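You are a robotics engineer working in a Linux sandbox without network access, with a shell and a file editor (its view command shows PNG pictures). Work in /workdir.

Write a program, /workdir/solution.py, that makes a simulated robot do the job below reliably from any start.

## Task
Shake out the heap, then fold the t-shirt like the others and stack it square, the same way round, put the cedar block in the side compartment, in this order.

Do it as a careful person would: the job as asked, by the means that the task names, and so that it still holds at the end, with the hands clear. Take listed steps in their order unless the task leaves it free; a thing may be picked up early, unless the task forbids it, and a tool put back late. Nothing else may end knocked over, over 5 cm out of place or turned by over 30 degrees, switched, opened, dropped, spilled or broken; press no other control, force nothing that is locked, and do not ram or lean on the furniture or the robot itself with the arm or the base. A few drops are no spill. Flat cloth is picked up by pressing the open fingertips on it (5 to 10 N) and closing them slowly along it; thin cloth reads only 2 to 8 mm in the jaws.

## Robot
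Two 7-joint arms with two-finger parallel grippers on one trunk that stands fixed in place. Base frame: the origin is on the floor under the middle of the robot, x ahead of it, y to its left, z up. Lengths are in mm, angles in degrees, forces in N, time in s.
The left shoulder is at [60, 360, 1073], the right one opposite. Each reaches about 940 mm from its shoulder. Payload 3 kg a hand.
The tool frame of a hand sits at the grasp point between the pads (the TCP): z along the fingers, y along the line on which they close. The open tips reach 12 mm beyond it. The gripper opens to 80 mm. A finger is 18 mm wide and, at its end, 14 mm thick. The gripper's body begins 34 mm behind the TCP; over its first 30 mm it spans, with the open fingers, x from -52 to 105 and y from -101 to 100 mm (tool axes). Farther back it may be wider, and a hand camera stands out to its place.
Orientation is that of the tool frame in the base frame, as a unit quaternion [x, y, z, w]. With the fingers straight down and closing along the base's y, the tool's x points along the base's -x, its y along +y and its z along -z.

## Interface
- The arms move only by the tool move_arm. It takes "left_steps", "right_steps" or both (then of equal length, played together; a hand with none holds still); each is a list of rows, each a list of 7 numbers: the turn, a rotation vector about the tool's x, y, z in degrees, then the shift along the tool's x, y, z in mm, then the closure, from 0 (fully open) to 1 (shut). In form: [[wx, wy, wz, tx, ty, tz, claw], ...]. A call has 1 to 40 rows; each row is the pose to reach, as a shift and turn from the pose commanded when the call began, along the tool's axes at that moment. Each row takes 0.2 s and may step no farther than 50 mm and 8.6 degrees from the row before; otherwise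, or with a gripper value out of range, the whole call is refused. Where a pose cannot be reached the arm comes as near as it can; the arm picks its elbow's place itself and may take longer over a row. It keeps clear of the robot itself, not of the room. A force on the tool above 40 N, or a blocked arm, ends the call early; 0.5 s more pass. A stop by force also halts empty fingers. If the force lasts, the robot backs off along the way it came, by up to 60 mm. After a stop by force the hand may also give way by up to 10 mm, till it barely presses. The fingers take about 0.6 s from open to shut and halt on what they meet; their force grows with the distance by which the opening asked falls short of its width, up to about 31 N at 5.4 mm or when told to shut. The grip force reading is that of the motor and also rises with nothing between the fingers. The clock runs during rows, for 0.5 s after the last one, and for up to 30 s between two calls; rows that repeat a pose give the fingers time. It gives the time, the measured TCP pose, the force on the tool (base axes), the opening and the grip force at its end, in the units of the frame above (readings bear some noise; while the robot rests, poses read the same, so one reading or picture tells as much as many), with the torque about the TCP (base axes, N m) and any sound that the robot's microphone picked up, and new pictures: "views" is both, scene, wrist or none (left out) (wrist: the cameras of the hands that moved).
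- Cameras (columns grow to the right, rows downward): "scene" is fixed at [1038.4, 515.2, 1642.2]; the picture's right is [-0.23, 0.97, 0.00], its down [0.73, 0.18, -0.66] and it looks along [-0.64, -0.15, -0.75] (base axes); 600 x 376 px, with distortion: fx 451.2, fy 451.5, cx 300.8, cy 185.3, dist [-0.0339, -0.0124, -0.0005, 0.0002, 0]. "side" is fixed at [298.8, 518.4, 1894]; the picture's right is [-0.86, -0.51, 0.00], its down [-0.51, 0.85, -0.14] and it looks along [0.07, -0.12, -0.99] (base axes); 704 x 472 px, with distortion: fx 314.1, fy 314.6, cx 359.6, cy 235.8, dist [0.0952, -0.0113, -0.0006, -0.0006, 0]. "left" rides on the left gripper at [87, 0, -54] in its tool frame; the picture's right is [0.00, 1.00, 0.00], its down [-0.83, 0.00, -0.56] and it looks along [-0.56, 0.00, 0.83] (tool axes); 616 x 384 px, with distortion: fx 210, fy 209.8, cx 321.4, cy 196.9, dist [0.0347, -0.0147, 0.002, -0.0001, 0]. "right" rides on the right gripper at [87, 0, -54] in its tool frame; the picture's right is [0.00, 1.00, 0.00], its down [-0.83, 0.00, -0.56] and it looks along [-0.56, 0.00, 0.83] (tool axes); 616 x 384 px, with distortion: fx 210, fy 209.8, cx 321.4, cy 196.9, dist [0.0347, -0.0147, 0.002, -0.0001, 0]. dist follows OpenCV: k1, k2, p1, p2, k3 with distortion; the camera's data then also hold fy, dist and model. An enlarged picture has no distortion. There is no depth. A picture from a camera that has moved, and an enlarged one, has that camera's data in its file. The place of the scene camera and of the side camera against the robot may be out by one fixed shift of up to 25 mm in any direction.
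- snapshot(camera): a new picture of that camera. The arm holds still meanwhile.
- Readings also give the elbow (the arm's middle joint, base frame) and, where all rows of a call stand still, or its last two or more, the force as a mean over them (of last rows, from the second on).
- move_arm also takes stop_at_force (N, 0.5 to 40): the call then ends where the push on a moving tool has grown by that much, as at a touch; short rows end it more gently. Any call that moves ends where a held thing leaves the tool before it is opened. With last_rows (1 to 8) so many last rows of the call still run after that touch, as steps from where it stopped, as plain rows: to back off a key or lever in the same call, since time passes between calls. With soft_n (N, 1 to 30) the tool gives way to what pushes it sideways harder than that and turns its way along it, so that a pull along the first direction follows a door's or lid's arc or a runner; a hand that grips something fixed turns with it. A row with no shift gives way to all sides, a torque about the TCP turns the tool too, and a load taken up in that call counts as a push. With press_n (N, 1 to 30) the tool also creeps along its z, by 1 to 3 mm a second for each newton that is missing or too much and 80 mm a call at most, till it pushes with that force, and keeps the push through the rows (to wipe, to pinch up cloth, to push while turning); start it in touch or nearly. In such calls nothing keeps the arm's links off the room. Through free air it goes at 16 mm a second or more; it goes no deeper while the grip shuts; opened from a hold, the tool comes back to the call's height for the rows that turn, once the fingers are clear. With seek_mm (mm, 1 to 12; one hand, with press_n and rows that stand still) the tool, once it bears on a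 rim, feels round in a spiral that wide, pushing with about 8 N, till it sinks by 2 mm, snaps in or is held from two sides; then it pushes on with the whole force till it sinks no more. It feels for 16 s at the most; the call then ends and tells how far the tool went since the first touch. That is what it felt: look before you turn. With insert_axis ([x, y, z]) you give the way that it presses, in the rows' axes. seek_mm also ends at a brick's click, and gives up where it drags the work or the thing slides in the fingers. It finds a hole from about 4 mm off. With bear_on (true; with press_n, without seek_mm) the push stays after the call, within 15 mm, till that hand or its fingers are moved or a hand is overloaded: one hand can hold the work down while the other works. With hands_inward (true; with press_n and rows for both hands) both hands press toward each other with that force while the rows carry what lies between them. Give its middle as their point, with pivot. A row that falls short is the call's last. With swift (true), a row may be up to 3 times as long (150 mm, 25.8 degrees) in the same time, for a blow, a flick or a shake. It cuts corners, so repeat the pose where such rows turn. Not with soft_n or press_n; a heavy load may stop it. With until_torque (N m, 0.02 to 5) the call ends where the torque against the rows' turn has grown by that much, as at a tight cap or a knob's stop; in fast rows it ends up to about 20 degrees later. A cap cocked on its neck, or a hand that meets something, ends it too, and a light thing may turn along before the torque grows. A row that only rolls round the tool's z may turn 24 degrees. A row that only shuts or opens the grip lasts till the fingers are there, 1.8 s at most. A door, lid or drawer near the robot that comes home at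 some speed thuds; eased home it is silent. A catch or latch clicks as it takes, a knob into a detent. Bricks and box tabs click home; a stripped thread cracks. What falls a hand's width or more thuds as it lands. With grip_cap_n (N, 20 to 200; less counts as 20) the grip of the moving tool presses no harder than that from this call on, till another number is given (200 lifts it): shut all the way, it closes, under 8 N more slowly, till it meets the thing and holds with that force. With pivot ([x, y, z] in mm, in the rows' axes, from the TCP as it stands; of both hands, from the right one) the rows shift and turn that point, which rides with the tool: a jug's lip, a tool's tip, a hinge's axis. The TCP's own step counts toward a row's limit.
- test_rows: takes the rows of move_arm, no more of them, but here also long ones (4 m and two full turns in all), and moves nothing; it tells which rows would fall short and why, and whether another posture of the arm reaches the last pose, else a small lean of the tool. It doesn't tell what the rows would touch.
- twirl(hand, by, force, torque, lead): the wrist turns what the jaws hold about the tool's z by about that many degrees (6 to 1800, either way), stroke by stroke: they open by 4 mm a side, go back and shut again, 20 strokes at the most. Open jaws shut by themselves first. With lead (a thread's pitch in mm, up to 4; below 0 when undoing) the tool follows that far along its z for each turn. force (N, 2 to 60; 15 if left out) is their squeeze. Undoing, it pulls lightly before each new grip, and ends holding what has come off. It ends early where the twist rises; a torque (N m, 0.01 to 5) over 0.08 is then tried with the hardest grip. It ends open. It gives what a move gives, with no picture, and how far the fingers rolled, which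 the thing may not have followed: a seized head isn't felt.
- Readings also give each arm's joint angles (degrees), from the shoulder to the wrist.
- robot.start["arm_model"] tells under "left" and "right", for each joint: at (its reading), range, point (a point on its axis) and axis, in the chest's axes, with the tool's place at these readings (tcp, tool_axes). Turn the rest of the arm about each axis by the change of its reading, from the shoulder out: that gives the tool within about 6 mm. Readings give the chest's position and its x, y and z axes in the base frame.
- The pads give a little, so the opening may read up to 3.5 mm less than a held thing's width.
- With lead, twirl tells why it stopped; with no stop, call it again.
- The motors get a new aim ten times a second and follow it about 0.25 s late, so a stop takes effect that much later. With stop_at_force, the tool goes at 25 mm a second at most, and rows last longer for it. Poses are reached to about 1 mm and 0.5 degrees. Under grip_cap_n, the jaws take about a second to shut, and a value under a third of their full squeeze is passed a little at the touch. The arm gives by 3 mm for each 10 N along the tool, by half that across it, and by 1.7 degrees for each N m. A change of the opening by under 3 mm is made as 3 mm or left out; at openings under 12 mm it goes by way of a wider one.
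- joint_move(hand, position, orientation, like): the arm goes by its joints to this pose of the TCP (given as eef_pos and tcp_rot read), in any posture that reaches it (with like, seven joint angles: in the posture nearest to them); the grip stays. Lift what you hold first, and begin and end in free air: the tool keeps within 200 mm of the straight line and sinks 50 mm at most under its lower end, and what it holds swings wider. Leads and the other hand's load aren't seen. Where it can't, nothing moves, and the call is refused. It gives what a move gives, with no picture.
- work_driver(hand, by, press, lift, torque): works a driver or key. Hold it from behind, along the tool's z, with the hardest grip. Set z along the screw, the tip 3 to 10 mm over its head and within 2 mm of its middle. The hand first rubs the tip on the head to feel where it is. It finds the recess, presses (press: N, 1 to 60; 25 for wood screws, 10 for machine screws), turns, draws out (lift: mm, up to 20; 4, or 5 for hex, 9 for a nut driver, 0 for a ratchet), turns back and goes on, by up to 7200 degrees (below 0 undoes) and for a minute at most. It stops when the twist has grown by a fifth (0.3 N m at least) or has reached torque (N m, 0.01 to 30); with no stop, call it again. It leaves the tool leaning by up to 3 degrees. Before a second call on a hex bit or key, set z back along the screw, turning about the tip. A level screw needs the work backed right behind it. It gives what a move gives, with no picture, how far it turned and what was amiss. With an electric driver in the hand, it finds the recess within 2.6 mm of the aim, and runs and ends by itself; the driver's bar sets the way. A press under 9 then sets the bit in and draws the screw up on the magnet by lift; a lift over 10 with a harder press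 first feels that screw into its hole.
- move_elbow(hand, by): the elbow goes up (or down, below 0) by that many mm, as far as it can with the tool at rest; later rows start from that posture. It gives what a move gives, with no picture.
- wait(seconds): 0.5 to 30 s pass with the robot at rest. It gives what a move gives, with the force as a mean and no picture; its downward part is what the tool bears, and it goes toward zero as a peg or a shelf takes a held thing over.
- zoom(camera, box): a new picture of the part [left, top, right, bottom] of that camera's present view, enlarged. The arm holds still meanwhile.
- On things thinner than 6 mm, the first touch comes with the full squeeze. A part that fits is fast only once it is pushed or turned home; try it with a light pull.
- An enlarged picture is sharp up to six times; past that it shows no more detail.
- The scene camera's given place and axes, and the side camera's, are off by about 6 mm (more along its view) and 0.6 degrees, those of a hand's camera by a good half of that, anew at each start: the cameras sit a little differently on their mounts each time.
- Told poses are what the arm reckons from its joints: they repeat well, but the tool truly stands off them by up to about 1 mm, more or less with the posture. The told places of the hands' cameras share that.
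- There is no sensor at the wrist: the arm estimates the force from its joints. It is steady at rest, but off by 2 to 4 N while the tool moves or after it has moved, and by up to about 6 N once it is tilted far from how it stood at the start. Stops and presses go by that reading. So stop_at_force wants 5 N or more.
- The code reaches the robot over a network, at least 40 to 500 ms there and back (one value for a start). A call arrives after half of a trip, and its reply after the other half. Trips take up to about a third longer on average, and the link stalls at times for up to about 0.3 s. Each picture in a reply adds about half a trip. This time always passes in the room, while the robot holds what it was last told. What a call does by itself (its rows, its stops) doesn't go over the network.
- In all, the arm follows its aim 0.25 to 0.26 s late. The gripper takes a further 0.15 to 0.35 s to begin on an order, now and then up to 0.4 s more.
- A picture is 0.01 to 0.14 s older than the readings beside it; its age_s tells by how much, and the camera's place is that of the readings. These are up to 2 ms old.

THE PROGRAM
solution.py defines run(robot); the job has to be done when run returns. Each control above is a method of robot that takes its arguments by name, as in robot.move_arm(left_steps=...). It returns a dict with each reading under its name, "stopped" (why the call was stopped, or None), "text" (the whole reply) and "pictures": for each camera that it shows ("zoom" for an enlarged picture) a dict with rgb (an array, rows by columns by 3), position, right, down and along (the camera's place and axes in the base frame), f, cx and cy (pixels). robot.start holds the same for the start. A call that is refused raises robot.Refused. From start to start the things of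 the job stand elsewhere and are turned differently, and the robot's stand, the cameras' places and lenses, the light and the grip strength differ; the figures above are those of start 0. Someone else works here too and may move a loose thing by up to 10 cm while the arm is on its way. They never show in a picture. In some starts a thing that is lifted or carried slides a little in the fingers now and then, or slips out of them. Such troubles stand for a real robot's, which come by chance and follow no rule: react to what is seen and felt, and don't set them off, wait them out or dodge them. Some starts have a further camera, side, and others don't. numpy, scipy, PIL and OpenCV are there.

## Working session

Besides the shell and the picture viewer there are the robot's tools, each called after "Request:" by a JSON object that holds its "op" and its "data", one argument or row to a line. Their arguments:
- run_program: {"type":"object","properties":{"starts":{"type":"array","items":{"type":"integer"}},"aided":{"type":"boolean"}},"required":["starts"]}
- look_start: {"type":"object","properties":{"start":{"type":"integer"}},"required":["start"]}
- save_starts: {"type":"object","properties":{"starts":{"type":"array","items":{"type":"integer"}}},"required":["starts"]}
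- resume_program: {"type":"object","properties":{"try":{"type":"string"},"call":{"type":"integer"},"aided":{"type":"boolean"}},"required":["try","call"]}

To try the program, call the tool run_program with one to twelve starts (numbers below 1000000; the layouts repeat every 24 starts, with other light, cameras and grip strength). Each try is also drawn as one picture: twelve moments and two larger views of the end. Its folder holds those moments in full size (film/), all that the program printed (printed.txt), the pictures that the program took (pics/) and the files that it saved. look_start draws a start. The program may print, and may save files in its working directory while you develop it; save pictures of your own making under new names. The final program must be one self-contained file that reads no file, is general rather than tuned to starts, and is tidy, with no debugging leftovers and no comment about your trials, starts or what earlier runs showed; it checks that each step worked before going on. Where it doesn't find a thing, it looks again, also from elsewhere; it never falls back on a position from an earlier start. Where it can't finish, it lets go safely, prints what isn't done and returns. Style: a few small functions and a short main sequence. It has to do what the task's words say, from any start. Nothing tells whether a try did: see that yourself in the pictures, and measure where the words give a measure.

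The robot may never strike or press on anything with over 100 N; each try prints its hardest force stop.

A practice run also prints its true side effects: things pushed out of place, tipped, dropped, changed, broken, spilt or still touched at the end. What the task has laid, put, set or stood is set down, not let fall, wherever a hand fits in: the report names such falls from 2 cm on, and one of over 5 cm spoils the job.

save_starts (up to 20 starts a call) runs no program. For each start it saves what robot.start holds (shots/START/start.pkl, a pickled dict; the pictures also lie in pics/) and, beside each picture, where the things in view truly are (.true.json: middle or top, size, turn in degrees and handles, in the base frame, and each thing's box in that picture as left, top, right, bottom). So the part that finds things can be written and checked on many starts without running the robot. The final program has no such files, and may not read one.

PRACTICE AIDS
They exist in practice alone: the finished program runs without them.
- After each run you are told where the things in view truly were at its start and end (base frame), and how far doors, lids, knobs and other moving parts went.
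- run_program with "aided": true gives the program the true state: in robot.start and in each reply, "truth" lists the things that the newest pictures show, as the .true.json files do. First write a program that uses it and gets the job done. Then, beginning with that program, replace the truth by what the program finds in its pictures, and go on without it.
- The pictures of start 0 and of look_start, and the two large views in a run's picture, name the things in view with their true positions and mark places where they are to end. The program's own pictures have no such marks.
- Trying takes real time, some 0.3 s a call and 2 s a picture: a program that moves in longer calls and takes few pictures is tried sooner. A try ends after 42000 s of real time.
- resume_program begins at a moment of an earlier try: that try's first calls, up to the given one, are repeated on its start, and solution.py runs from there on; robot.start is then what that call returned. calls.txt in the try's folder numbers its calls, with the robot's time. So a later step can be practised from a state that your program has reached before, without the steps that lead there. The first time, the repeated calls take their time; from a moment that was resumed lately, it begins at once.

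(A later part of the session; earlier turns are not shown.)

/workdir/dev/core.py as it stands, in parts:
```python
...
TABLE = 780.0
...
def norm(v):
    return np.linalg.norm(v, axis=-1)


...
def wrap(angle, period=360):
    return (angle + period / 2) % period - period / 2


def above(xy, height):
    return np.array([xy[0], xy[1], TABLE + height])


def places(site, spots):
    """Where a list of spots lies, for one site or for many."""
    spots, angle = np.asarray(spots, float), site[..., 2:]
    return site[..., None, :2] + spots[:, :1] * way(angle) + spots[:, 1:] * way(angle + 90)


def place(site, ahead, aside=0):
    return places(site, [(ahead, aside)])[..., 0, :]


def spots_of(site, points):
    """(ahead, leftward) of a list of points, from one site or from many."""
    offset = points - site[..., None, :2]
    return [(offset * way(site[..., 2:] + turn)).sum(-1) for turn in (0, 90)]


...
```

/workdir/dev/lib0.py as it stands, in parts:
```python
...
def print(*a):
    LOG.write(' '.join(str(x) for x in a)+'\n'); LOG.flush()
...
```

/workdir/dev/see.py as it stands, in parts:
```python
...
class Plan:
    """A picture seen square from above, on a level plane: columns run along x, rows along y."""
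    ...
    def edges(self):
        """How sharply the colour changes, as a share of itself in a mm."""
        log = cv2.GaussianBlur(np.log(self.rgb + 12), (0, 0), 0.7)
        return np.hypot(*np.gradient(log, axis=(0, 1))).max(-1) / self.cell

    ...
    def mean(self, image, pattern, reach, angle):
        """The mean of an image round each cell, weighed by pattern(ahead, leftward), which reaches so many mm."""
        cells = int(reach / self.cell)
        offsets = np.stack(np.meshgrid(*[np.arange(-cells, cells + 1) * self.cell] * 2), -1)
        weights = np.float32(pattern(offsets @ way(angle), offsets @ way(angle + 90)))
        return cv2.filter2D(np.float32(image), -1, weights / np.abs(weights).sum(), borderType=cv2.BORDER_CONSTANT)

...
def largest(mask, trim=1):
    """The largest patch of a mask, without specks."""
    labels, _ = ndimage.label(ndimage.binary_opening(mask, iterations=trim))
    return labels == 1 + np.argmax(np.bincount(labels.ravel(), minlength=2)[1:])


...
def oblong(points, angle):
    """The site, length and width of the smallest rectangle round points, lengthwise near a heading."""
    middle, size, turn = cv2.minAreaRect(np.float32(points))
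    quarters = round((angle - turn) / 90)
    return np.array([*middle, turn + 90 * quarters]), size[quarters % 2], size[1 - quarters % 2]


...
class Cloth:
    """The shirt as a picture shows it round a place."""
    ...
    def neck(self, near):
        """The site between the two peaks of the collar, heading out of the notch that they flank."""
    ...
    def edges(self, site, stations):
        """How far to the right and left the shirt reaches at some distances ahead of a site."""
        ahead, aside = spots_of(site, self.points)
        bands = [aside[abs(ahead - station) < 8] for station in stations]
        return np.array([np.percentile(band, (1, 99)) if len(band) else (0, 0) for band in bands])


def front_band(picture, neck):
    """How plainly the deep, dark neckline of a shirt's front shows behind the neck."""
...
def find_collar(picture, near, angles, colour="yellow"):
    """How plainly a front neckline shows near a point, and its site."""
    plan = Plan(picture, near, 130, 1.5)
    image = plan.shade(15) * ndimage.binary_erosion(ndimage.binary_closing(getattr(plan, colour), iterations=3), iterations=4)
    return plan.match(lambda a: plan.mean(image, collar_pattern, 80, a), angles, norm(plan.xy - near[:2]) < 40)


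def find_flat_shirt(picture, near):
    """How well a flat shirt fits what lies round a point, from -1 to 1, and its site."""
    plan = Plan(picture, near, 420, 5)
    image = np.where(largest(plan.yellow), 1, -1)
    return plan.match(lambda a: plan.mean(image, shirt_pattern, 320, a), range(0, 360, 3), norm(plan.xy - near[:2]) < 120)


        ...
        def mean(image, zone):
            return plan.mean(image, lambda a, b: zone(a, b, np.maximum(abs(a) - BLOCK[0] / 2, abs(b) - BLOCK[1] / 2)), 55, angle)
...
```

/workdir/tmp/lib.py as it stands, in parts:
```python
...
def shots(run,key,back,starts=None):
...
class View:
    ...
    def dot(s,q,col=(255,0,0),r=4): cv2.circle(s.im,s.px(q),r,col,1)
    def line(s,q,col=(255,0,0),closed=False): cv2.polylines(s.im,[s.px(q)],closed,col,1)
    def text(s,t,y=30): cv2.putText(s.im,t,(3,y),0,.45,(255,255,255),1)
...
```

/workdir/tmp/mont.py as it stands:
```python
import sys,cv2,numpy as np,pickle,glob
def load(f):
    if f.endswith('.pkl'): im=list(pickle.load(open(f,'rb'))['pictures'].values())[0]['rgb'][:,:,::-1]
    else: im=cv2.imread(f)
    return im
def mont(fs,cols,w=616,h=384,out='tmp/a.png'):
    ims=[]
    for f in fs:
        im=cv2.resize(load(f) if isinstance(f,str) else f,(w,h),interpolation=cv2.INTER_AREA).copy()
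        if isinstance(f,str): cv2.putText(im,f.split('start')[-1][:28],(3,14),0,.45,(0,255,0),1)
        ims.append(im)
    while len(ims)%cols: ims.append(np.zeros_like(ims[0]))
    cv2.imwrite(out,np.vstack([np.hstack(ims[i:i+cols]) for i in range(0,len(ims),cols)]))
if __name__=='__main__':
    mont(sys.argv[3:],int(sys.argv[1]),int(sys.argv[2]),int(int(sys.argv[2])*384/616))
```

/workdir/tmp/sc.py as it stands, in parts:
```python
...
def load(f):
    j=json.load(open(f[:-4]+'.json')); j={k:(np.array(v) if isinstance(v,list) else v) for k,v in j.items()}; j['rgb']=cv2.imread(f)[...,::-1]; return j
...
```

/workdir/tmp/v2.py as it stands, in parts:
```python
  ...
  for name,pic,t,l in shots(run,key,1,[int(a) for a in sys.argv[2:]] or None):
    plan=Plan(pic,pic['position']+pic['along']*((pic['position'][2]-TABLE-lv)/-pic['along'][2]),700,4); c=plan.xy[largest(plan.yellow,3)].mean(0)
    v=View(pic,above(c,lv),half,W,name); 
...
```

View /workdir/tmp/a.png

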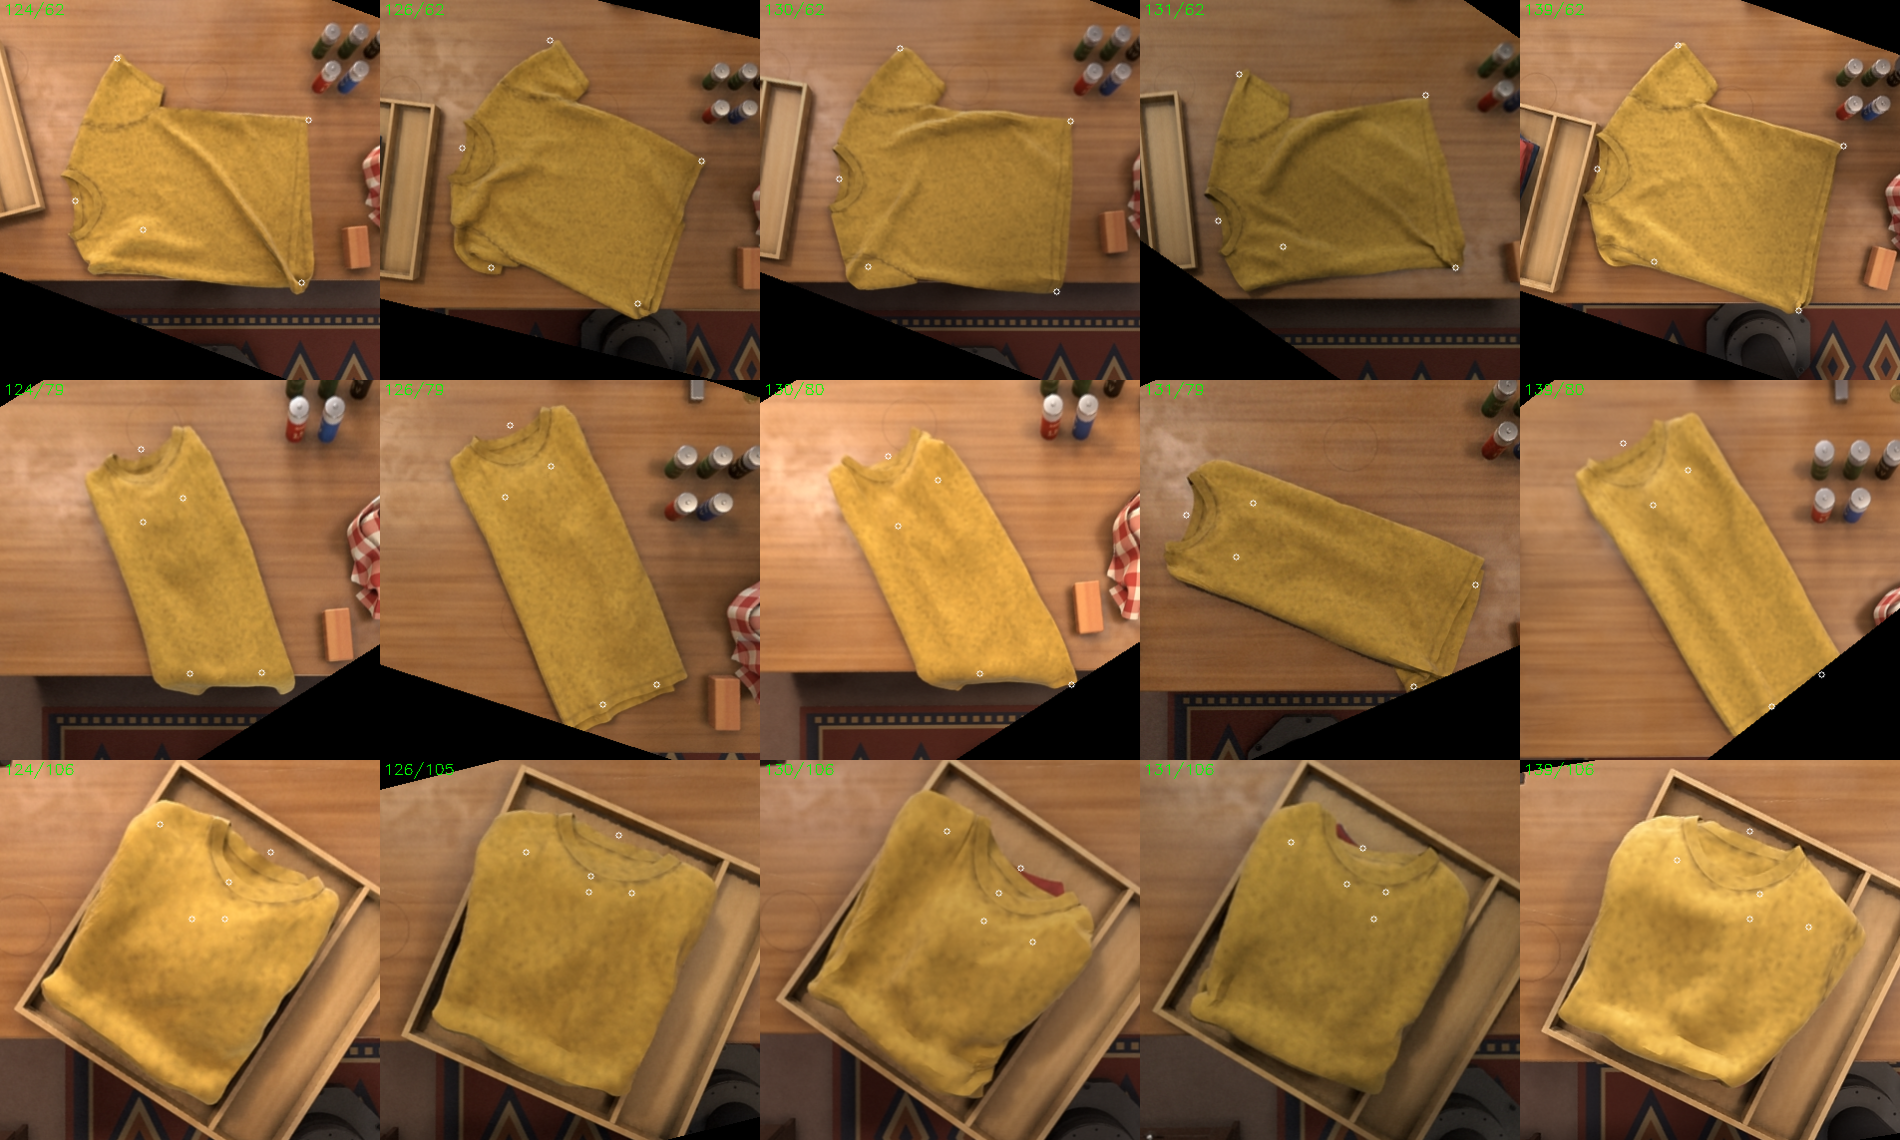

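```bash
cd /workdir && cat > tmp/v3.py <<'E'
from lib import *
ims=[]
for run in ('016','014'):
  for name,pic,t,l in shots(run,'flat',1):
    plan=Plan(pic,pic['position']+pic['along']*((pic['position'][2]-TABLE-6)/-pic['along'][2]),700,4); c=plan.xy[largest(plan.yellow,3)].mean(0)
    cloth=Cloth(pic,above(c,6),400); fit,site=find_flat_shirt(pic,above(c,6))
    ahead,aside=spots_of(site,cloth.outline)
    far,near=(cloth.outline[np.argmax(s*aside-1.3*ahead)] for s in(-1,1))
    try: neck=cloth.neck(place(site,205)); ns=np.ravel(spots_of(site,neck[None,:2])).round(),round(wrap(neck[2]-site[2]))
    except Failure: neck=None; ns=None
    old=cloth.outline[np.argmin(norm(cloth.outline-near-0.2*(far-near)))]
    sp=lambda p:np.ravel(spots_of(site,p[None])).round()
    print(name,round(fit,2),site,'far',sp(far),'near',sp(near),'w',round(norm(far-near)),'old',sp(old),round(norm(old-far)),'neck',ns,'area',round(len(cloth.points)*2.25/100), 'edges',cloth.edges(site,[-150,-50,20]).round().T.tolist())
    if fit>0.5 and (run=='014' or name[:3] in('120','122','128','134')):
        v=View(pic,above(c,6),330,380,name); v.dot(old,(0,0,255)); v.line(places(site,[(-200,-150),(-200,150),(205,150),(205,-150)]),closed=True); v.text('%.2f'%fit); ims.append(cv2.resize(v.im,(380,380)))
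while len(ims)%5: ims.append(0*ims[0])
cv2.imwrite('tmp/a.png',np.vstack([np.hstack(ims[i:i+5]) for i in range(0,len(ims),5)]))
E
python3 tmp/v3.py
```

```text
120/64 0.88 [438.6 557.8  81. ] far [-198. -146.] near [-169.  123.] w 270 old [-189.   86.] 232 neck (array([211.,  12.]), 6) area 1272 edges [[-148.0, -150.0, -152.0], [145.0, 155.0, 162.0]]
122/62 0.88 [733.3 167.1  87. ] far [-204. -120.] near [-216.  118.] w 238 old [-212.   71.] 191 neck (array([207.,  17.]), 5) area 1196 edges [[-128.0, -136.0, -138.0], [131.0, 142.0, 143.0]]
124/62 0.86 [693.  134.8  87. ] far [-190. -140.] near [-203.  152.] w 293 old [-214.   87.] 228 neck (array([219.,  29.]), 11) area 1282 edges [[-142.0, -145.0, -148.0], [148.0, 148.0, 142.0]]
126/62 0.87 [598.2 253.9  69. ] far [-201. -134.] near [-213.  141.] w 275 old [-212.   87.] 221 neck (array([211.,   2.]), 4) area 1321 edges [[-141.0, -151.0, -149.0], [160.0, 152.0, 145.0]]
128/62 0.88 [552.2 461.3  78. ] far [-199. -134.] near [-192.  139.] w 273 old [-208.   88.] 222 neck (array([218.,  -3.]), 1) area 1268 edges [[-138.0, -142.0, -149.0], [138.0, 150.0, 149.0]]
130/62 0.91 [698.  133.9  84. ] far [-194. -148.] near [-205.  133.] w 281 old [-207.   77.] 225 neck (array([213.,  -8.]), 1) area 1329 edges [[-150.0, -149.0, -146.0], [149.0, 153.0, 147.0]]
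131/62 0.88 [684.6 -74.7  96. ] far [-182. -143.] near [-210.  148.] w 292 old [-216.   89.] 234 neck (array([212.,  29.]), 6) area 1243 edges [[-145.0, -142.0, -134.0], [145.0, 144.0, 141.0]]
134/62 0.84 [695.6 197.2  78. ] far [-199. -150.] near [-190.  166.] w 317 old [-205.  106.] 257 neck (array([217., -10.]), 3) area 1392 edges [[-152.0, -154.0, -153.0], [167.0, 160.0, 154.0]]
134/118 0.57 [703.8 253.6 171. ] far [-175.  -56.] near [-193.   13.] w 71 old [-197.   -4.] 56 neck None area 826 edges [[-87.0, -144.0, -139.0], [28.0, 55.0, 111.0]]
135/62 0.7 [691.2 100.3 273. ] far [-192. -133.] near [-134.   80.] w 221 old [-147.   39.] 178 neck None area 1011 edges [[-143.0, -134.0, -173.0], [40.0, 142.0, 152.0]]
139/62 0.89 [595.6 198.9  75. ] far [-199. -140.] near [-210.  141.] w 281 old [-210.   84.] 224 neck (array([217.,   4.]), 5) area 1295 edges [[-145.0, -145.0, -145.0], [154.0, 148.0, 145.0]]
101/62 0.27 [626.6 269.3   0. ] far [-69. -42.] near [-32. 120.] w 166 old [-39.  88.] 134 neck None area 451 edges [[0.0, -50.0, -68.0], [0.0, 68.0, 128.0]]
102/62 0.25 [551.4 318.6   0. ] far [-50. -42.] near [ -6. 141.] w 188 old [-15. 105.] 151 neck None area 432 edges [[0.0, -46.0, -60.0], [0.0, -13.0, 147.0]]
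104/62 0.28 [479.  521.7   0. ] far [-17. -86.] near [-52. 111.] w 200 old [-44.  72.] 160 neck None area 452 edges [[0.0, 62.0, -84.0], [0.0, 116.0, 141.0]]
110/65 0.27 [596.7 223.9   0. ] far [-60. -39.] near [-34. 111.] w 152 old [-42.  82.] 123 neck None area 444 edges [[0.0, -45.0, -69.0], [0.0, 74.0, 122.0]]
111/62 0.24 [602.4 151.6   0. ] far [-64. -19.] near [  4. 136.] w 169 old [-10. 104.] 134 neck None area 412 edges [[0.0, -29.0, -59.0], [0.0, 26.0, 138.0]]
111/96 0.16 [519.4 149.    0. ] far [ -6. -24.] near [ 34. 137.] w 165 old [ 24. 105.] 132 neck None area 336 edges [[0.0, 0.0, -38.0], [0.0, 0.0, 112.0]]
111/130 0.11 [478.3 168.5   0. ] far [ 25. -47.] near [ 74. 140.] w 194 old [ 66. 102.] 154 neck None area 282 edges [[0.0, 0.0, -48.0], [0.0, 0.0, -40.0]]
111/164 0.16 [564.8  11.3  90. ] far [-120.  -13.] near [-110.    4.] w 20 old [-112.    1.] 16 neck None area 342 edges [[0.0, -47.0, -77.0], [0.0, 61.0, 36.0]]
112/62 0.26 [613.  172.4   0. ] far [-82. -26.] near [-66.  68.] w 94 old [-72.  49.] 76 neck None area 441 edges [[0.0, -42.0, -72.0], [0.0, 85.0, 115.0]]
118/65 0.27 [605.9  94.6   0. ] far [-84. -18.] near [-87.  48.] w 66 old [-93.  35.] 53 neck None area 446 edges [[0.0, -38.0, -78.0], [0.0, 94.0, 119.0]]
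96/69 0.23 [381.3 599.8   0. ] far [ 15. -88.] near [-75. 109.] w 216 old [-57.  70.] 173 neck None area 401 edges [[0.0, 44.0, -89.0], [0.0, 120.0, 136.0]]
96/110 0.21 [355.  583.7   0. ] far [ 32. -78.] near [-51. 102.] w 198 old [-34.  66.] 158 neck None area 382 edges [[0.0, 85.0, -60.0], [0.0, 108.0, 142.0]]
96/148 0.21 [379.9 604.3   0. ] far [ 22. -73.] near [-62. 108.] w 200 old [-46.  72.] 160 neck None area 382 edges [[0.0, 70.0, -70.0], [0.0, 117.0, 143.0]]
96/186 0.07 [274.9 624.1   0. ] far [ 76. -80.] near [ 58. 126.] w 208 old [48. 84.] 167 neck None area 241 edges [[0, 0, 0], [0, 0, 0]]
97/62 0.31 [483.2 220.    0. ] far [-82. -38.] near [-46. 117.] w 159 old [-58.  86.] 125 neck None area 483 edges [[0.0, -54.0, -84.0], [0.0, 114.0, 141.0]]
99/70 0.17 [363.7 640.2   0. ] far [-76.  53.] near [-76.  53.] w 0 old [-76.  53.] 0 neck None area 340 edges [[0.0, 29.0, -20.0], [0.0, 83.0, 144.0]]
```

View /workdir/tmp/a.png

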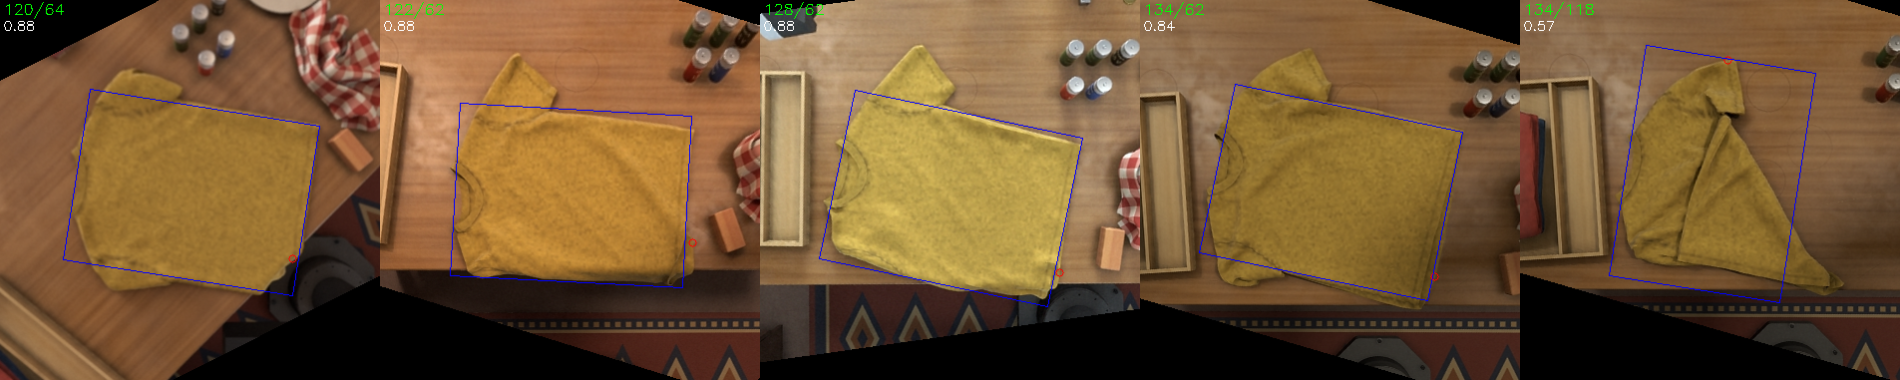

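```bash
cd /workdir && for s in 124 126 130 131 139; do echo == $s; awk '/^tray/{n++} n>=3' runs/016_start$s/log.txt | grep -v "move_arm None" | grep " L\[.* R\[" | head -8 | sed -E 's/ j\[[^]]*\]//g' | cut -c1-170; done; grep -c "NO NECK" runs/016*/log.txt | tr '\n' ' '
cat > tmp/v4.py <<'E'
from lib import *
for name,pic,t,l in shots('016','stack',1):
    log=open(f'runs/016_start{name[:3]}/log.txt').read()
    plan=Plan(pic,pic['position']+pic['along']*((pic['position'][2]-TABLE-60)/-pic['along'][2]),300,2); pts=plan.xy[largest(plan.yellow,3)]
    h=float(re.findall(r'tray [\d.]+ \[([^\]]*)\]',log)[2].split()[2])+90
    site,L,W=oblong(pts,h)
    for turn in (0,180):
      s2=site+[0,0,turn]
      s,c=find_collar(pic,above(place(s2,110),60),s2[2]+np.arange(-12,13,3))
      print(name,turn,round(float(s),3),np.ravel(spots_of(s2,c[None,:2])),round(wrap(c[2]-s2[2])), round(float(front_band(pic,c)),3))
E
python3 tmp/v4.py; cat tmp/pl.py; cat tmp/fk2.py
```

```text
== 124
  #96 t=221.3 (5384) 4 L[640  87 810] F[1 0 1] o67.6 R[678 -12 810] F[1 1 0] o68.0 
  #97 t=227.9 (5654) 12 L[641  84 798] F[ 0 -1  4] o5.9 R[680 -11 799] F[0 2 3] o11.6 stopped in row 10 (right hand): the held thing left the tool; the commanded pose is 
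  #98 t=229.4 (5702) 4 L[640  85 879] F[1 1 0] o4.3 R[680 -12 878] F[1 1 0] o6.0 
  #99 t=231.6 (5786) 7 L[ 641   86 1076] F[0 0 0] o4.3 R[ 680  -12 1077] F[1 1 1] o6.0 
  #100 t=236.8 (6284) 22 L[ 763  374 1070] F[ 0 -1  1] o4.3 R[ 710  286 1071] F[2 1 0] o5.3 
  #101 t=240.3 (6368) 14 L[592 480 858] F[2 0 3] o4.3 R[536 390 857] F[3 2 0] o5.3 
  #102 t=246.2 (6511) 1 L[592 480 858] F[1 0 1] o24.4 R[536 390 856] F[1 2 0] o24.4 
  #103 t=248.2 (6542) 4 L[595 489 986] F[-1  0  0] o79.9 R[523 368 979] F[2 2 0] o79.9 
== 126
  #95 t=217.8 (5531) 4 L[625 207 810] F[ 0  2 -2] o55.6 R[672  98 810] F[0 1 0] o56.1 
  #96 t=221.5 (5631) 10 L[628 204 798] F[0 0 2] o7.6 R[672 102 798] F[1 1 2] o7.6 stopped in row 8 (left hand): the held thing left the tool; the commanded pose is now th
  #97 t=222.9 (5693) 4 L[628 205 879] F[-1  2 -2] o6.1 R[673 101 879] F[ 0  0 -2] o4.8 
  #98 t=225.2 (5928) 7 L[ 627  205 1077] F[-1  2 -2] o6.1 R[ 672  101 1076] F[ 3  0 -1] o4.8 
  #99 t=229.7 (6230) 18 L[ 622  476 1072] F[-1  3 -2] o5.2 R[ 580  371 1072] F[ 3  0 -1] o4.8 
  #100 t=233.2 (6317) 14 L[436 552 856] F[-2  1  0] o5.2 R[393 445 858] F[ 2  0 -1] o4.8 
  #101 t=238.9 (6459) 1 L[436 552 856] F[-2  2 -1] o24.4 R[392 445 857] F[ 0  1 -2] o23.7 
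  #102 t=240.8 (6482) 4 L[437 562 985] F[-2  3 -1] o79.8 R[386 427 982] F[ 2  0 -2] o79.6 
== 130
  #96 t=223.8 (5336) 4 L[646 100 810] F[ 1  0 -1] o67.6 R[700  -6 810] F[0 0 0] o68.0 
  #97 t=234.3 (5762) 12 L[650  95 798] F[0 0 0] o6.4 R[699  -2 799] F[2 1 2] o12.2 stopped in row 10 (right hand): the held thing left the tool; the commanded pose is now
  #98 t=235.8 (5845) 4 L[649  97 878] F[ 0 -2 -2] o5.4 R[700  -3 878] F[ 1  1 -1] o7.2 
  #99 t=238.1 (6076) 7 L[ 648   98 1076] F[ 1  0 -1] o5.4 R[ 700   -4 1076] F[ 1  0 -1] o7.2 
  #100 t=243.7 (6349) 23 L[ 766  377 1073] F[ 1  0 -2] o5.2 R[ 704  285 1072] F[6 0 1] o7.0 
  #101 t=248.1 (6453) 14 L[599 488 856] F[ 0 -1 -2] o5.2 R[536 396 856] F[4 1 2] o7.0 
  #102 t=254.0 (6605) 1 L[599 488 855] F[ 0  0 -2] o24.4 R[536 396 855] F[3 1 2] o24.0 
  #103 t=256.1 (6638) 4 L[603 496 985] F[ 2 -1 -2] o79.6 R[521 374 976] F[5 0 0] o79.8 
== 131
  #95 t=222.2 (5457) 4 L[612 -88 833] F[ 0 -1 -1] o68.0 R[ 715 -128  810] F[ 1 -3  0] o68.0  left hand out of reach, approached as far as the arm can: row 4 (row 4: the a
  #96 t=223.0 (5496) 1 L[617 -89 810] F[ 0 -1  1] o68.0 R[ 716 -128  810] F[ 1 -3  1] o68.0 
  #97 t=231.9 (5888) 12 L[619 -91 798] F[ 3 -3 10] o7.6 R[ 716 -129  798] F[ 2 -4  8] o8.6 
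  #98 t=233.4 (6068) 4 L[619 -90 879] F[ 1 -2  0] o7.2 R[ 713 -127  873] F[ 2 -3  1] o7.9 
  #99 t=235.6 (6260) 7 L[ 617  -91 1075] F[ 2 -2  0] o7.2 R[ 717 -130 1076] F[ 3 -5 -2] o7.6 
  #100 t=242.3 (6416) 30 L[ 722  375 1072] F[-1 -1 -1] o7.2 R[ 672  280 1069] F[ 2 -4 -1] o7.6 
  #101 t=246.0 (6524) 14 L[543 470 858] F[ 1 -1  0] o7.2 R[494 373 857] F[ 1 -3  1] o7.6 
  #102 t=251.7 (6656) 1 L[544 469 857] F[0 0 0] o24.1 R[494 373 857] F[ 2 -2 -1] o23.8 
== 139
  #96 t=197.2 (4910) 4 L[624 143 810] F[-2  2  0] o68.0 R[679  60 811] F[ 1 -1  0] o67.6 
  #97 t=207.3 (5262) 12 L[628 139 798] F[0 0 8] o5.8 R[678  65 797] F[-1 -2  8] o3.8 
  #98 t=208.7 (5359) 4 L[627 141 875] F[ 0  0 -1] o5.7 R[677  64 875] F[ 0  2 -1] o3.8 
  #99 t=210.8 (5502) 7 L[ 626  140 1077] F[-1  3 -2] o5.7 R[ 679   63 1076] F[ 0  0 -1] o3.8 
  #100 t=216.5 (5684) 21 L[ 642  426 1070] F[-1 -2 -1] o5.7 R[ 603  343 1072] F[ 0 -1  0] o3.8 
  #101 t=220.1 (5960) 14 L[459 512 857] F[-1  0  1] o5.7 R[421 428 857] F[-2 -1  0] o3.8 
  #102 t=221.3 (6104) 1 L[459 512 856] F[-1  0  1] o23.7 R[421 427 857] F[-1 -1  1] o23.7 
  #103 t=223.2 (6210) 4 L[461 520 986] F[-1  0 -1] o80.0 R[415 412 983] F[0 3 0] o80.0 
runs/016_start120/log.txt:0 runs/016_start121/log.txt:0 runs/016_start122/log.txt:0 runs/016_start124/log.txt:0 runs/016_start125/log.txt:0 runs/016_start126/log.txt:0 runs/016_start128/log.txt:0 runs/016_start130/log.txt:0 runs/016_start131/log.txt:0 runs/016_start134/log.txt:0 runs/016_start135/log.txt:0 runs/016_start139/log.txt:0 124/106 0 0.053 [138.3   0.5] -12 0.054
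124/106 180 0.033 [89.6 31.4] 0 0.017
126/105 0 0.027 [118.5  -9.6] -6 0.048
126/105 180 0.021 [ 88.8 -24.3] 12 0.009
130/106 0 0.038 [102.8  -7.8] 0 0.057
130/106 180 0.029 [107.7 -11.5] -6 0.014
131/106 0 0.038 [107.9  -2.6] 6 0.039
131/106 180 0.02 [87.5 24.4] -9 0.013
139/106 0 0.038 [102.6  16.5] -3 0.058
139/106 180 0.032 [123.9  -7.8] -12 0.018
# planner on cached benches
from lib import *
import time
exec(open('dev/job.py').read())
from o1 import frame
out=[]
def note(*a): out.append(a)
from bn import FA
def bench(n):
    f=f'tmp/w/bench{n}.pkl'
    b=Bench.__new__(Bench)
    if os.path.exists(f): b.__dict__=pickle.load(open(f,'rb')); return b
    run='014'; a=FA(run,n)
    if len(a.q)<7: a.q=FA(run,n).q
    b.__init__(a); d={k:v for k,v in b.__dict__.items() if k not in('arms','pictures','plans')}; pickle.dump(d,open(f,'wb')); return b
def draw(b,n,k,boxes):
    im=np.zeros(b.bare.shape+(3,),np.uint8); im[b.top]=(70,90,110); im[b.clear<0]=(200,200,200); im=cv2.resize(im,None,fx=2,fy=2,interpolation=0)
    px=lambda p:np.int32((np.array(p)[...,:2]-b.plan.xy[0,0])/2)
    for site,a,bb,col in [(b.home,(-150,150),(-150,150),(0,0,255))]+boxes:
        cv2.polylines(im,[px(places(site,[(a[0],bb[0]),(a[1],bb[0]),(a[1]+25,0),(a[1],bb[1]),(a[0],bb[1])]))],True,col,2)
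    for h in HANDS: cv2.circle(im,px(SHOULDER[h]),8,(255,255,255),-1); cv2.circle(im,px(SHOULDER[h]),395,(120,120,120),1)
    im=np.ascontiguousarray(im[::-1,::-1].swapaxes(0,1))[:600,100:1100]; cv2.putText(im,f'{n} {k}',(10,40),0,1.3,(255,255,255),2); return im
if __name__=='__main__':
    ims=[]
    for n in map(int,sys.argv[1:]):
        b=bench(n); k,o,a,ax=frame(n); out.clear(); t0=time.time()
        strip,tray=plan_strip(b)
        print(n,k,strip,tray,'turn',round(wrap(tray[2]-b.home[2])),'over',round(-b.depth(places(strip,grid((-205,220),(-90,90)))).min()),out[-1][2].clip(-99,99),round(time.time()-t0))
        ims.append(draw(b,n,k,[(strip,(-205,220),(-90,90),(0,255,255)),(tray,(-150,150),(-150,150),(255,0,255)),(b.pile(tray),(-114,114),(-94,94),(255,0,255))]))
    mont(ims,4,450,270)
import sys,os; sys.path[:0]=['/workdir','/workdir/tmp']
os.chdir('/workdir/tmp/w')
from fake import *
import glob,traceback,time
import solution as S
from solution import *
from o1 import frame
def pic(n,k): return list(pickle.load(open(sorted(glob.glob(f'/workdir/runs/014_start{n}/{k:03d}_*.pkl'))[0],'rb'))['pictures'].values())[0]
class F(Fake):
    def __init__(s,n):
        st=pickle.load(open(f'/workdir/shots/{n%24}/start.pkl','rb')); Fake.__init__(s,st,None); s.q=[pic(n,k) for k in(1,2,4,5,7,8,10,11,12)]; s.worst=[0,999,0,0]; s.big=False; s.arms=None
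    def nxt(s): return s.q.pop(0) if len(s.q)>1 else s.q[0]
    def snapshot(s,camera): return dict(pictures={camera:s.nxt()})
    def zoom(s,camera,box): return dict(pictures={'zoom':s.nxt()})
    def move_arm(s,**k):
        r=Fake.move_arm(s,**k); r['stopped']=None
        if s.big:
            for h in HANDS:
                if s.st[h+'_opening']<5: s.st[h+'_opening']=r[h+'_opening']=70
        if len(s.q)==1:
          A=s.arms; old=A.reply; A.reply=r
          s.worst=[max(s.worst[0],*[span(h,A[h]) for h in HANDS]),min(s.worst[1],norm(A['left'][:3]-A['right'][:3])),min(s.worst[2],*[r[h+'_joint angles'][6] for h in HANDS]),max(s.worst[3],*[r[h+'_joint angles'][6] for h in HANDS])]; A.reply=old
          if V: print('   ',*[np.int32(A2) for A2 in (Arms.__getitem__(type('x',(),dict(reply=r,claw=A.claw)),h) for h in HANDS)])
        return r
V=os.environ.get('V')
out=[]
real={k:getattr(S,k) for k in('find_tray','find_pile','carry','Cloth','lay_down','take_edge','fold_sides','fold_onto_pile','stow_block','Arms','Spy','Bench')}
def shape(site,poly):
    c=real['Cloth'].__new__(real['Cloth']); P=places(site,poly); o=P.min(0)-10
    m=cv2.fillPoly(np.zeros((600,600),np.uint8),[np.int32((P-o)/1.5)],1)
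    e=cv2.findContours(m,cv2.RETR_EXTERNAL,cv2.CHAIN_APPROX_NONE)[0][0][:,0]
    c.points=np.argwhere(m)[:,::-1]*1.5+o; c.outline=e*1.5+o; return c
sym=lambda p:p+[(a,-b) for a,b in p[::-1]]
FLAT=sym([(190,0),(210,52),(160,220),(70,220),(50,150),(-205,150)]); STRIP=sym([(195,0),(215,52),(200,90),(-200,90)]); PACK=sym([(90,0),(112,52),(100,92),(-112,92)])
for n in map(int,sys.argv[1:]):
    out.clear(); t0=time.time(); st={}
    for k,v in real.items(): setattr(S,k,v)
    k,o,a,ax=frame(n); R=F(n)
    def note(*x):
        if x[0]=='site':
            s=x[1].reshape(-1,3); out.append('  '+' '.join(str(np.int32([*((q[:2]-o)@ax.T)[::-1],wrap(q[2]-a)])) for q in s)+f' {x[2].min()} {x[2].clip(-99,99)}')
        elif x[0] not in('blocks','tray','tip','taut'): out.append(' '.join(str(y) for y in x))
    S.note=note; S.Spy=lambda r:r
    def arms_(r): R.arms=real['Arms'](r); return R.arms
    S.Arms=arms_
    def bench_(arms):
        b=st['b']=real['Bench'](arms); S.find_tray=lambda p,near,ang: near; S.find_pile=lambda p,t: b.pile(t); return b
    S.Bench=bench_
    def take_edge(bench,hand,near,outward,lane=200):
        bench.look(near,200,8,hand); p=near+way(outward)*25; o_=azimuth(hand,p); pinch(bench.arms,{hand:gripping(hand,above(p,24),o_+90,o_)})
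    S.take_edge=take_edge
    def carry(arms,stops,across,gap,*a,**k):
        if 'stop_at_force' in k: gap={510:475,430:385}.get(gap,gap-35)
        real['carry'](arms,stops,across,gap,*a,**k)
    S.carry=carry
    def lay(arms,site,side,*a):
        real['lay_down'](arms,site,side,*a)
        if side<0: st['shape']=(np.array([*place(site,195),site[2]-90]),FLAT)
    S.lay_down=lay
    def fs(b,ends,strip): real['fold_sides'](b,ends,strip); st['shape']=(strip,STRIP)
    def fp(b,fold,pile):
        real['fold_onto_pile'](b,fold,pile); st['shape']=(pile,PACK)
    def sb(b): R.big=True; out.append(f'route {block_route(b)}'); real['stow_block'](b)
    S.fold_sides=fs; S.fold_onto_pile=fp; S.stow_block=sb
    S.find_flat_shirt=lambda p,near:(.8,st['shape'][0]); S.front_band=lambda *a:.05
    S.Cloth=lambda p,c,s: shape(*st['shape']) if 'shape' in st else shape(np.array([*st['b'].shirt,0]),sym([(105,105),(-105,105)]))
    S.locate_block=lambda b,h,H,yaw=None:(b.arms.go(h,viewing(h,above(b.block,22),H,yaw)),b.block)[1]
    try: S.run(R)
    except Exception: out.append(traceback.format_exc()[-700:])
    print(n,k,'sim',round(R.t),'cpu',round(time.time()-t0),'worst',np.int32(R.worst)); print('\n'.join(out))
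```

```bash
cd /workdir && cat > tmp/v5.py <<'E'
from lib import *
for name,pic,t,l in shots('016','stack',1):
    r=pickle.load(open(glob.glob(f'runs/016_start{name[:3]}/{int(name[4:]):03d}_*.pkl')[0],'rb'))
    print(name,l.strip()[:60],np.int32(pic['position']))
    for x in r['truth']:
        if 'shirt' in x['name']: print('    ',{k:v for k,v in x.items() if k not in('own_corners','box','neck')})
E
python3 tmp/v5.py; for s in 124 126 130 131 139; do echo $s $(grep "^block \|^FAIL" runs/016_start$s/log.txt | cut -c1-40 | tr '\n' ';'); done; cat tmp/bn.py; cat tmp/fake.py
```

```text
124/106 stack [-114.  115.  -95.  108.] 229 204 -1 fill 0.91 [[-89,  [ 634  392 1162]
     {'name': 'yellow t-shirt', 'centre': [638.0, 400.0, 844.0], 'corners': [[508.0, 375.0, 845.0], [689.0, 258.0, 831.0], [776.0, 419.0, 842.0], [606.0, 521.0, 839.0]], 'top_z': 869.0, 'lies_open': 0.29}
     {'name': 'folded t-shirt', 'centre': [641.0, 389.0, 816.0], 'size': [189.0, 229.0, 21.0], 'yaw': -122.0, 'tilt': 0, 'foot_top_z': [806.0, 826.0]}
     {'name': 'folded t-shirt', 'centre': [649.0, 391.0, 795.0], 'size': [189.0, 229.0, 21.0], 'yaw': -124.0, 'tilt': 0, 'foot_top_z': [785.0, 806.0]}
126/105 stack [-111.  118. -103.  111.] 228 214 1 fill 0.89 [[-93, - [ 492  468 1162]
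     {'name': 'yellow t-shirt', 'centre': [496.0, 473.0, 842.0], 'corners': [[373.0, 417.0, 832.0], [554.0, 336.0, 837.0], [626.0, 535.0, 823.0], [435.0, 584.0, 850.0]], 'top_z': 865.0, 'lies_open': 0.31}
     {'name': 'folded t-shirt', 'centre': [496.0, 469.0, 816.0], 'size': [189.0, 229.0, 21.0], 'yaw': -112.0, 'tilt': 0, 'foot_top_z': [806.0, 826.0]}
     {'name': 'folded t-shirt', 'centre': [504.0, 473.0, 795.0], 'size': [189.0, 229.0, 21.0], 'yaw': -115.0, 'tilt': 0, 'foot_top_z': [785.0, 806.0]}
130/106 stack [-115.  114. -104.  109.] 220 215 -5 fill 0.85 [[-89,  [ 637  396 1162]
     {'name': 'yellow t-shirt', 'centre': [636.0, 407.0, 844.0], 'corners': [[509.0, 374.0, 838.0], [662.0, 281.0, 853.0], [775.0, 436.0, 844.0], [611.0, 526.0, 845.0]], 'top_z': 870.0, 'lies_open': 0.27}
     {'name': 'folded t-shirt', 'centre': [640.0, 397.0, 816.0], 'size': [189.0, 229.0, 21.0], 'yaw': -124.0, 'tilt': 0, 'foot_top_z': [806.0, 826.0]}
     {'name': 'folded t-shirt', 'centre': [648.0, 399.0, 795.0], 'size': [189.0, 229.0, 21.0], 'yaw': -126.0, 'tilt': 0, 'foot_top_z': [785.0, 806.0]}
131/106 stack [-111.  128. -100.  104.] 238 203 2 fill 0.86 [[-97, - [ 592  382 1162]
     {'name': 'yellow t-shirt', 'centre': [590.0, 388.0, 842.0], 'corners': [[464.0, 341.0, 844.0], [643.0, 259.0, 833.0], [720.0, 427.0, 838.0], [539.0, 506.0, 852.0]], 'top_z': 869.0, 'lies_open': 0.28}
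     {'name': 'folded t-shirt', 'centre': [593.0, 384.0, 816.0], 'size': [189.0, 229.0, 21.0], 'yaw': -120.0, 'tilt': 0, 'foot_top_z': [806.0, 826.0]}
     {'name': 'folded t-shirt', 'centre': [601.0, 387.0, 795.0], 'size': [189.0, 229.0, 21.0], 'yaw': -122.0, 'tilt': 0, 'foot_top_z': [785.0, 806.0]}
139/106 stack [-106.  126. -121.  115.] 227 237 5 fill 0.81 [[-73, - [ 516  435 1162]
     {'name': 'yellow t-shirt', 'centre': [518.0, 437.0, 838.0], 'corners': [[402.0, 397.0, 840.0], [533.0, 272.0, 807.0], [648.0, 498.0, 809.0], [466.0, 562.0, 846.0]], 'top_z': 864.0, 'lies_open': 0.33}
     {'name': 'folded t-shirt', 'centre': [515.0, 430.0, 816.0], 'size': [189.0, 229.0, 21.0], 'yaw': -115.0, 'tilt': 0, 'foot_top_z': [806.0, 826.0]}
     {'name': 'folded t-shirt', 'centre': [523.0, 433.0, 795.0], 'size': [189.0, 229.0, 21.0], 'yaw': -118.0, 'tilt': 0, 'foot_top_z': [785.0, 806.0]}
124 block 0.59 [ 603.5 -143. 6. ];block 0.6 [ 608. -153.5 6. ];block 0.59 [ 606.5 -144.5 6. ];block 0.71 [740.6 448.5 12. ];
126 block 0.53 [473. -55. 0.];block 0.47 [479. -55. 0.];block 0.57 [474.5 -52. 3. ];block 0.69 [543.8 530. 171. ];
130 block 0.51 [ 632. -139. 6.];block 0.56 [ 642.5 -142. 6. ];block 0.53 [ 635. -136. 6.];FAIL the block met something on its way ;block 0.74 [678.6 441.8 171. ];
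131 block 0.43 [ 561. -392. 9.];block 0.48 [ 564. -390.5 9. ];block 0.42 [ 564. -398. 9.];FAIL stopped in row 7 (right hand): the ;block 0.39 [ 573.8 -287.7 30. ];block 0.4 [ 572.3 -289.2 30. ];block 0.41 [ 570.8 -287.7 30. ];block 0.44 [ 576.8 -284.7 30. ];FAIL stopped in row 12 (left hand): the ;block 0.46 [ 595.6 -134.1 84. ];block 0.54 [ 594.1 -137.1 84. ];block 0.55 [ 595.6 -129.6 84. ];block 0.51 [ 597.1 -135.6 84. ];FAIL stopped in row 6 (left hand): the h;block 0.5 [604.4 -70.4 78. ];block 0.53 [604.4 -70.4 78. ];block 0.58 [605.9 -64.4 78. ];block 0.53 [605.9 -70.4 78. ];block 0.79 [642.8 202.4 3. ];
139 block 0.48 [469. -99.5 162. ];block 0.48 [466. -96.5 165. ];block 0.48 [ 467.5 -102.5 165. ];block 0.82 [525.3 486.5 165. ];
# rebuild benches from a run's pictures
from lib import *
exec(open('dev/job.py').read())
def note(*a): print(' ',*a)
class FA:
    def __init__(s,run,n): s.q=[list(pickle.load(open(glob.glob(f'runs/{run}_start{n}/{k:03d}_*.pkl')[0],'rb'))['pictures'].values())[0] for k in (4,5,7,8,10,11,12) if glob.glob(f'runs/{run}_start{n}/{k:03d}_*.pkl')]
    def move(s,*a,**k): pass
    def photo(s,*a): return s.q.pop(0)
def bench(run,n):
    b=Bench.__new__(Bench)
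    try: b.__init__(FA(run,n))
    except Failure as f: print('FAIL',f)
    return b
if __name__=='__main__':
    ims=[]
    for n in map(int,sys.argv[2:]):
        b=bench(sys.argv[1],n)
        for p in b.plans:
            im=np.uint8(p.rgb[...,::-1]*p.seen[...,None]).copy()
            for m,c in ((b.top,(0,255,0)),(p.yellow,(255,0,0))):
                cv2.drawContours(im,cv2.findContours(np.uint8(m),cv2.RETR_LIST,cv2.CHAIN_APPROX_NONE)[0],-1,c,1)
            ims.append(np.ascontiguousarray(im[::-1,::-1].swapaxes(0,1)))
    mont(ims,3,600,350)
import numpy as np,pickle,sys,os
from scipy.spatial.transform import Rotation as Rot
class Fake:
    class Refused(Exception): pass
    def __init__(s,start,pics):
        s.start=start; s.st=dict(start); s.pics=pics; s.t=0
    def move_arm(s,**k):
        for h in('left','right'):
            rows=k.get(h+'_steps')
            if not rows: continue
            assert len(rows)<=40
            m=3 if k.get('swift') else 1
            P=np.vstack([np.zeros(7),rows]); Q=Rot.from_rotvec(P[:,:3],degrees=True)
            assert np.linalg.norm(np.diff(P[:,3:6],axis=0),axis=1).max()<=50*m,'step'
            assert np.degrees((Q[:-1].inv()*Q[1:]).magnitude()).max()<=8.6*m,'turn'
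            R=Rot.from_quat(s.st[h+'_tcp_rot']); p=np.array(s.st[h+'_eef_pos'])+R.apply(P[-1,3:6])
            sg=1 if h=='left' else -1
            # follow the roll of the last joint
            az=lambda p:np.degrees(np.arctan2(p[1]-360*sg,p[0]-60))
            dq=(Q[:-1].inv()*Q[1:]).as_rotvec(degrees=True)[:,2].sum()
            j=list(s.st[h+'_joint angles']); j[6]+=sg*(-dq-(az(p)-az(s.st[h+'_eef_pos']))); s.st[h+'_joint angles']=j
            s.st[h+'_eef_pos']=p.tolist(); s.st[h+'_tcp_rot']=(R*Q[-1]).as_quat().tolist(); n=len(rows)
            s.st[h+'_opening']=max(80*(1-P[-1,6]),3)
        s.t+=n*.2+.7; s.st['time']=round(s.t,1); s.st['text']=''; s.st['pictures']={}
        return dict(s.st)
    def snapshot(s,camera): return dict(pictures={camera:s.pics['pictures']['left']},truth=s.pics['truth'])
    def zoom(s,camera,box): return dict(pictures={'zoom':s.pics['pictures']['left']},truth=s.pics['truth'])
    def joint_move(s,hand,position,orientation,like):
        s.st[hand+'_eef_pos']=position; s.st[hand+'_tcp_rot']=orientation; s.st[hand+'_joint angles']=list(like); s.t+=2; s.st['time']=s.t; s.st['text']=''; s.st['pictures']={}
        return dict(s.st)
```

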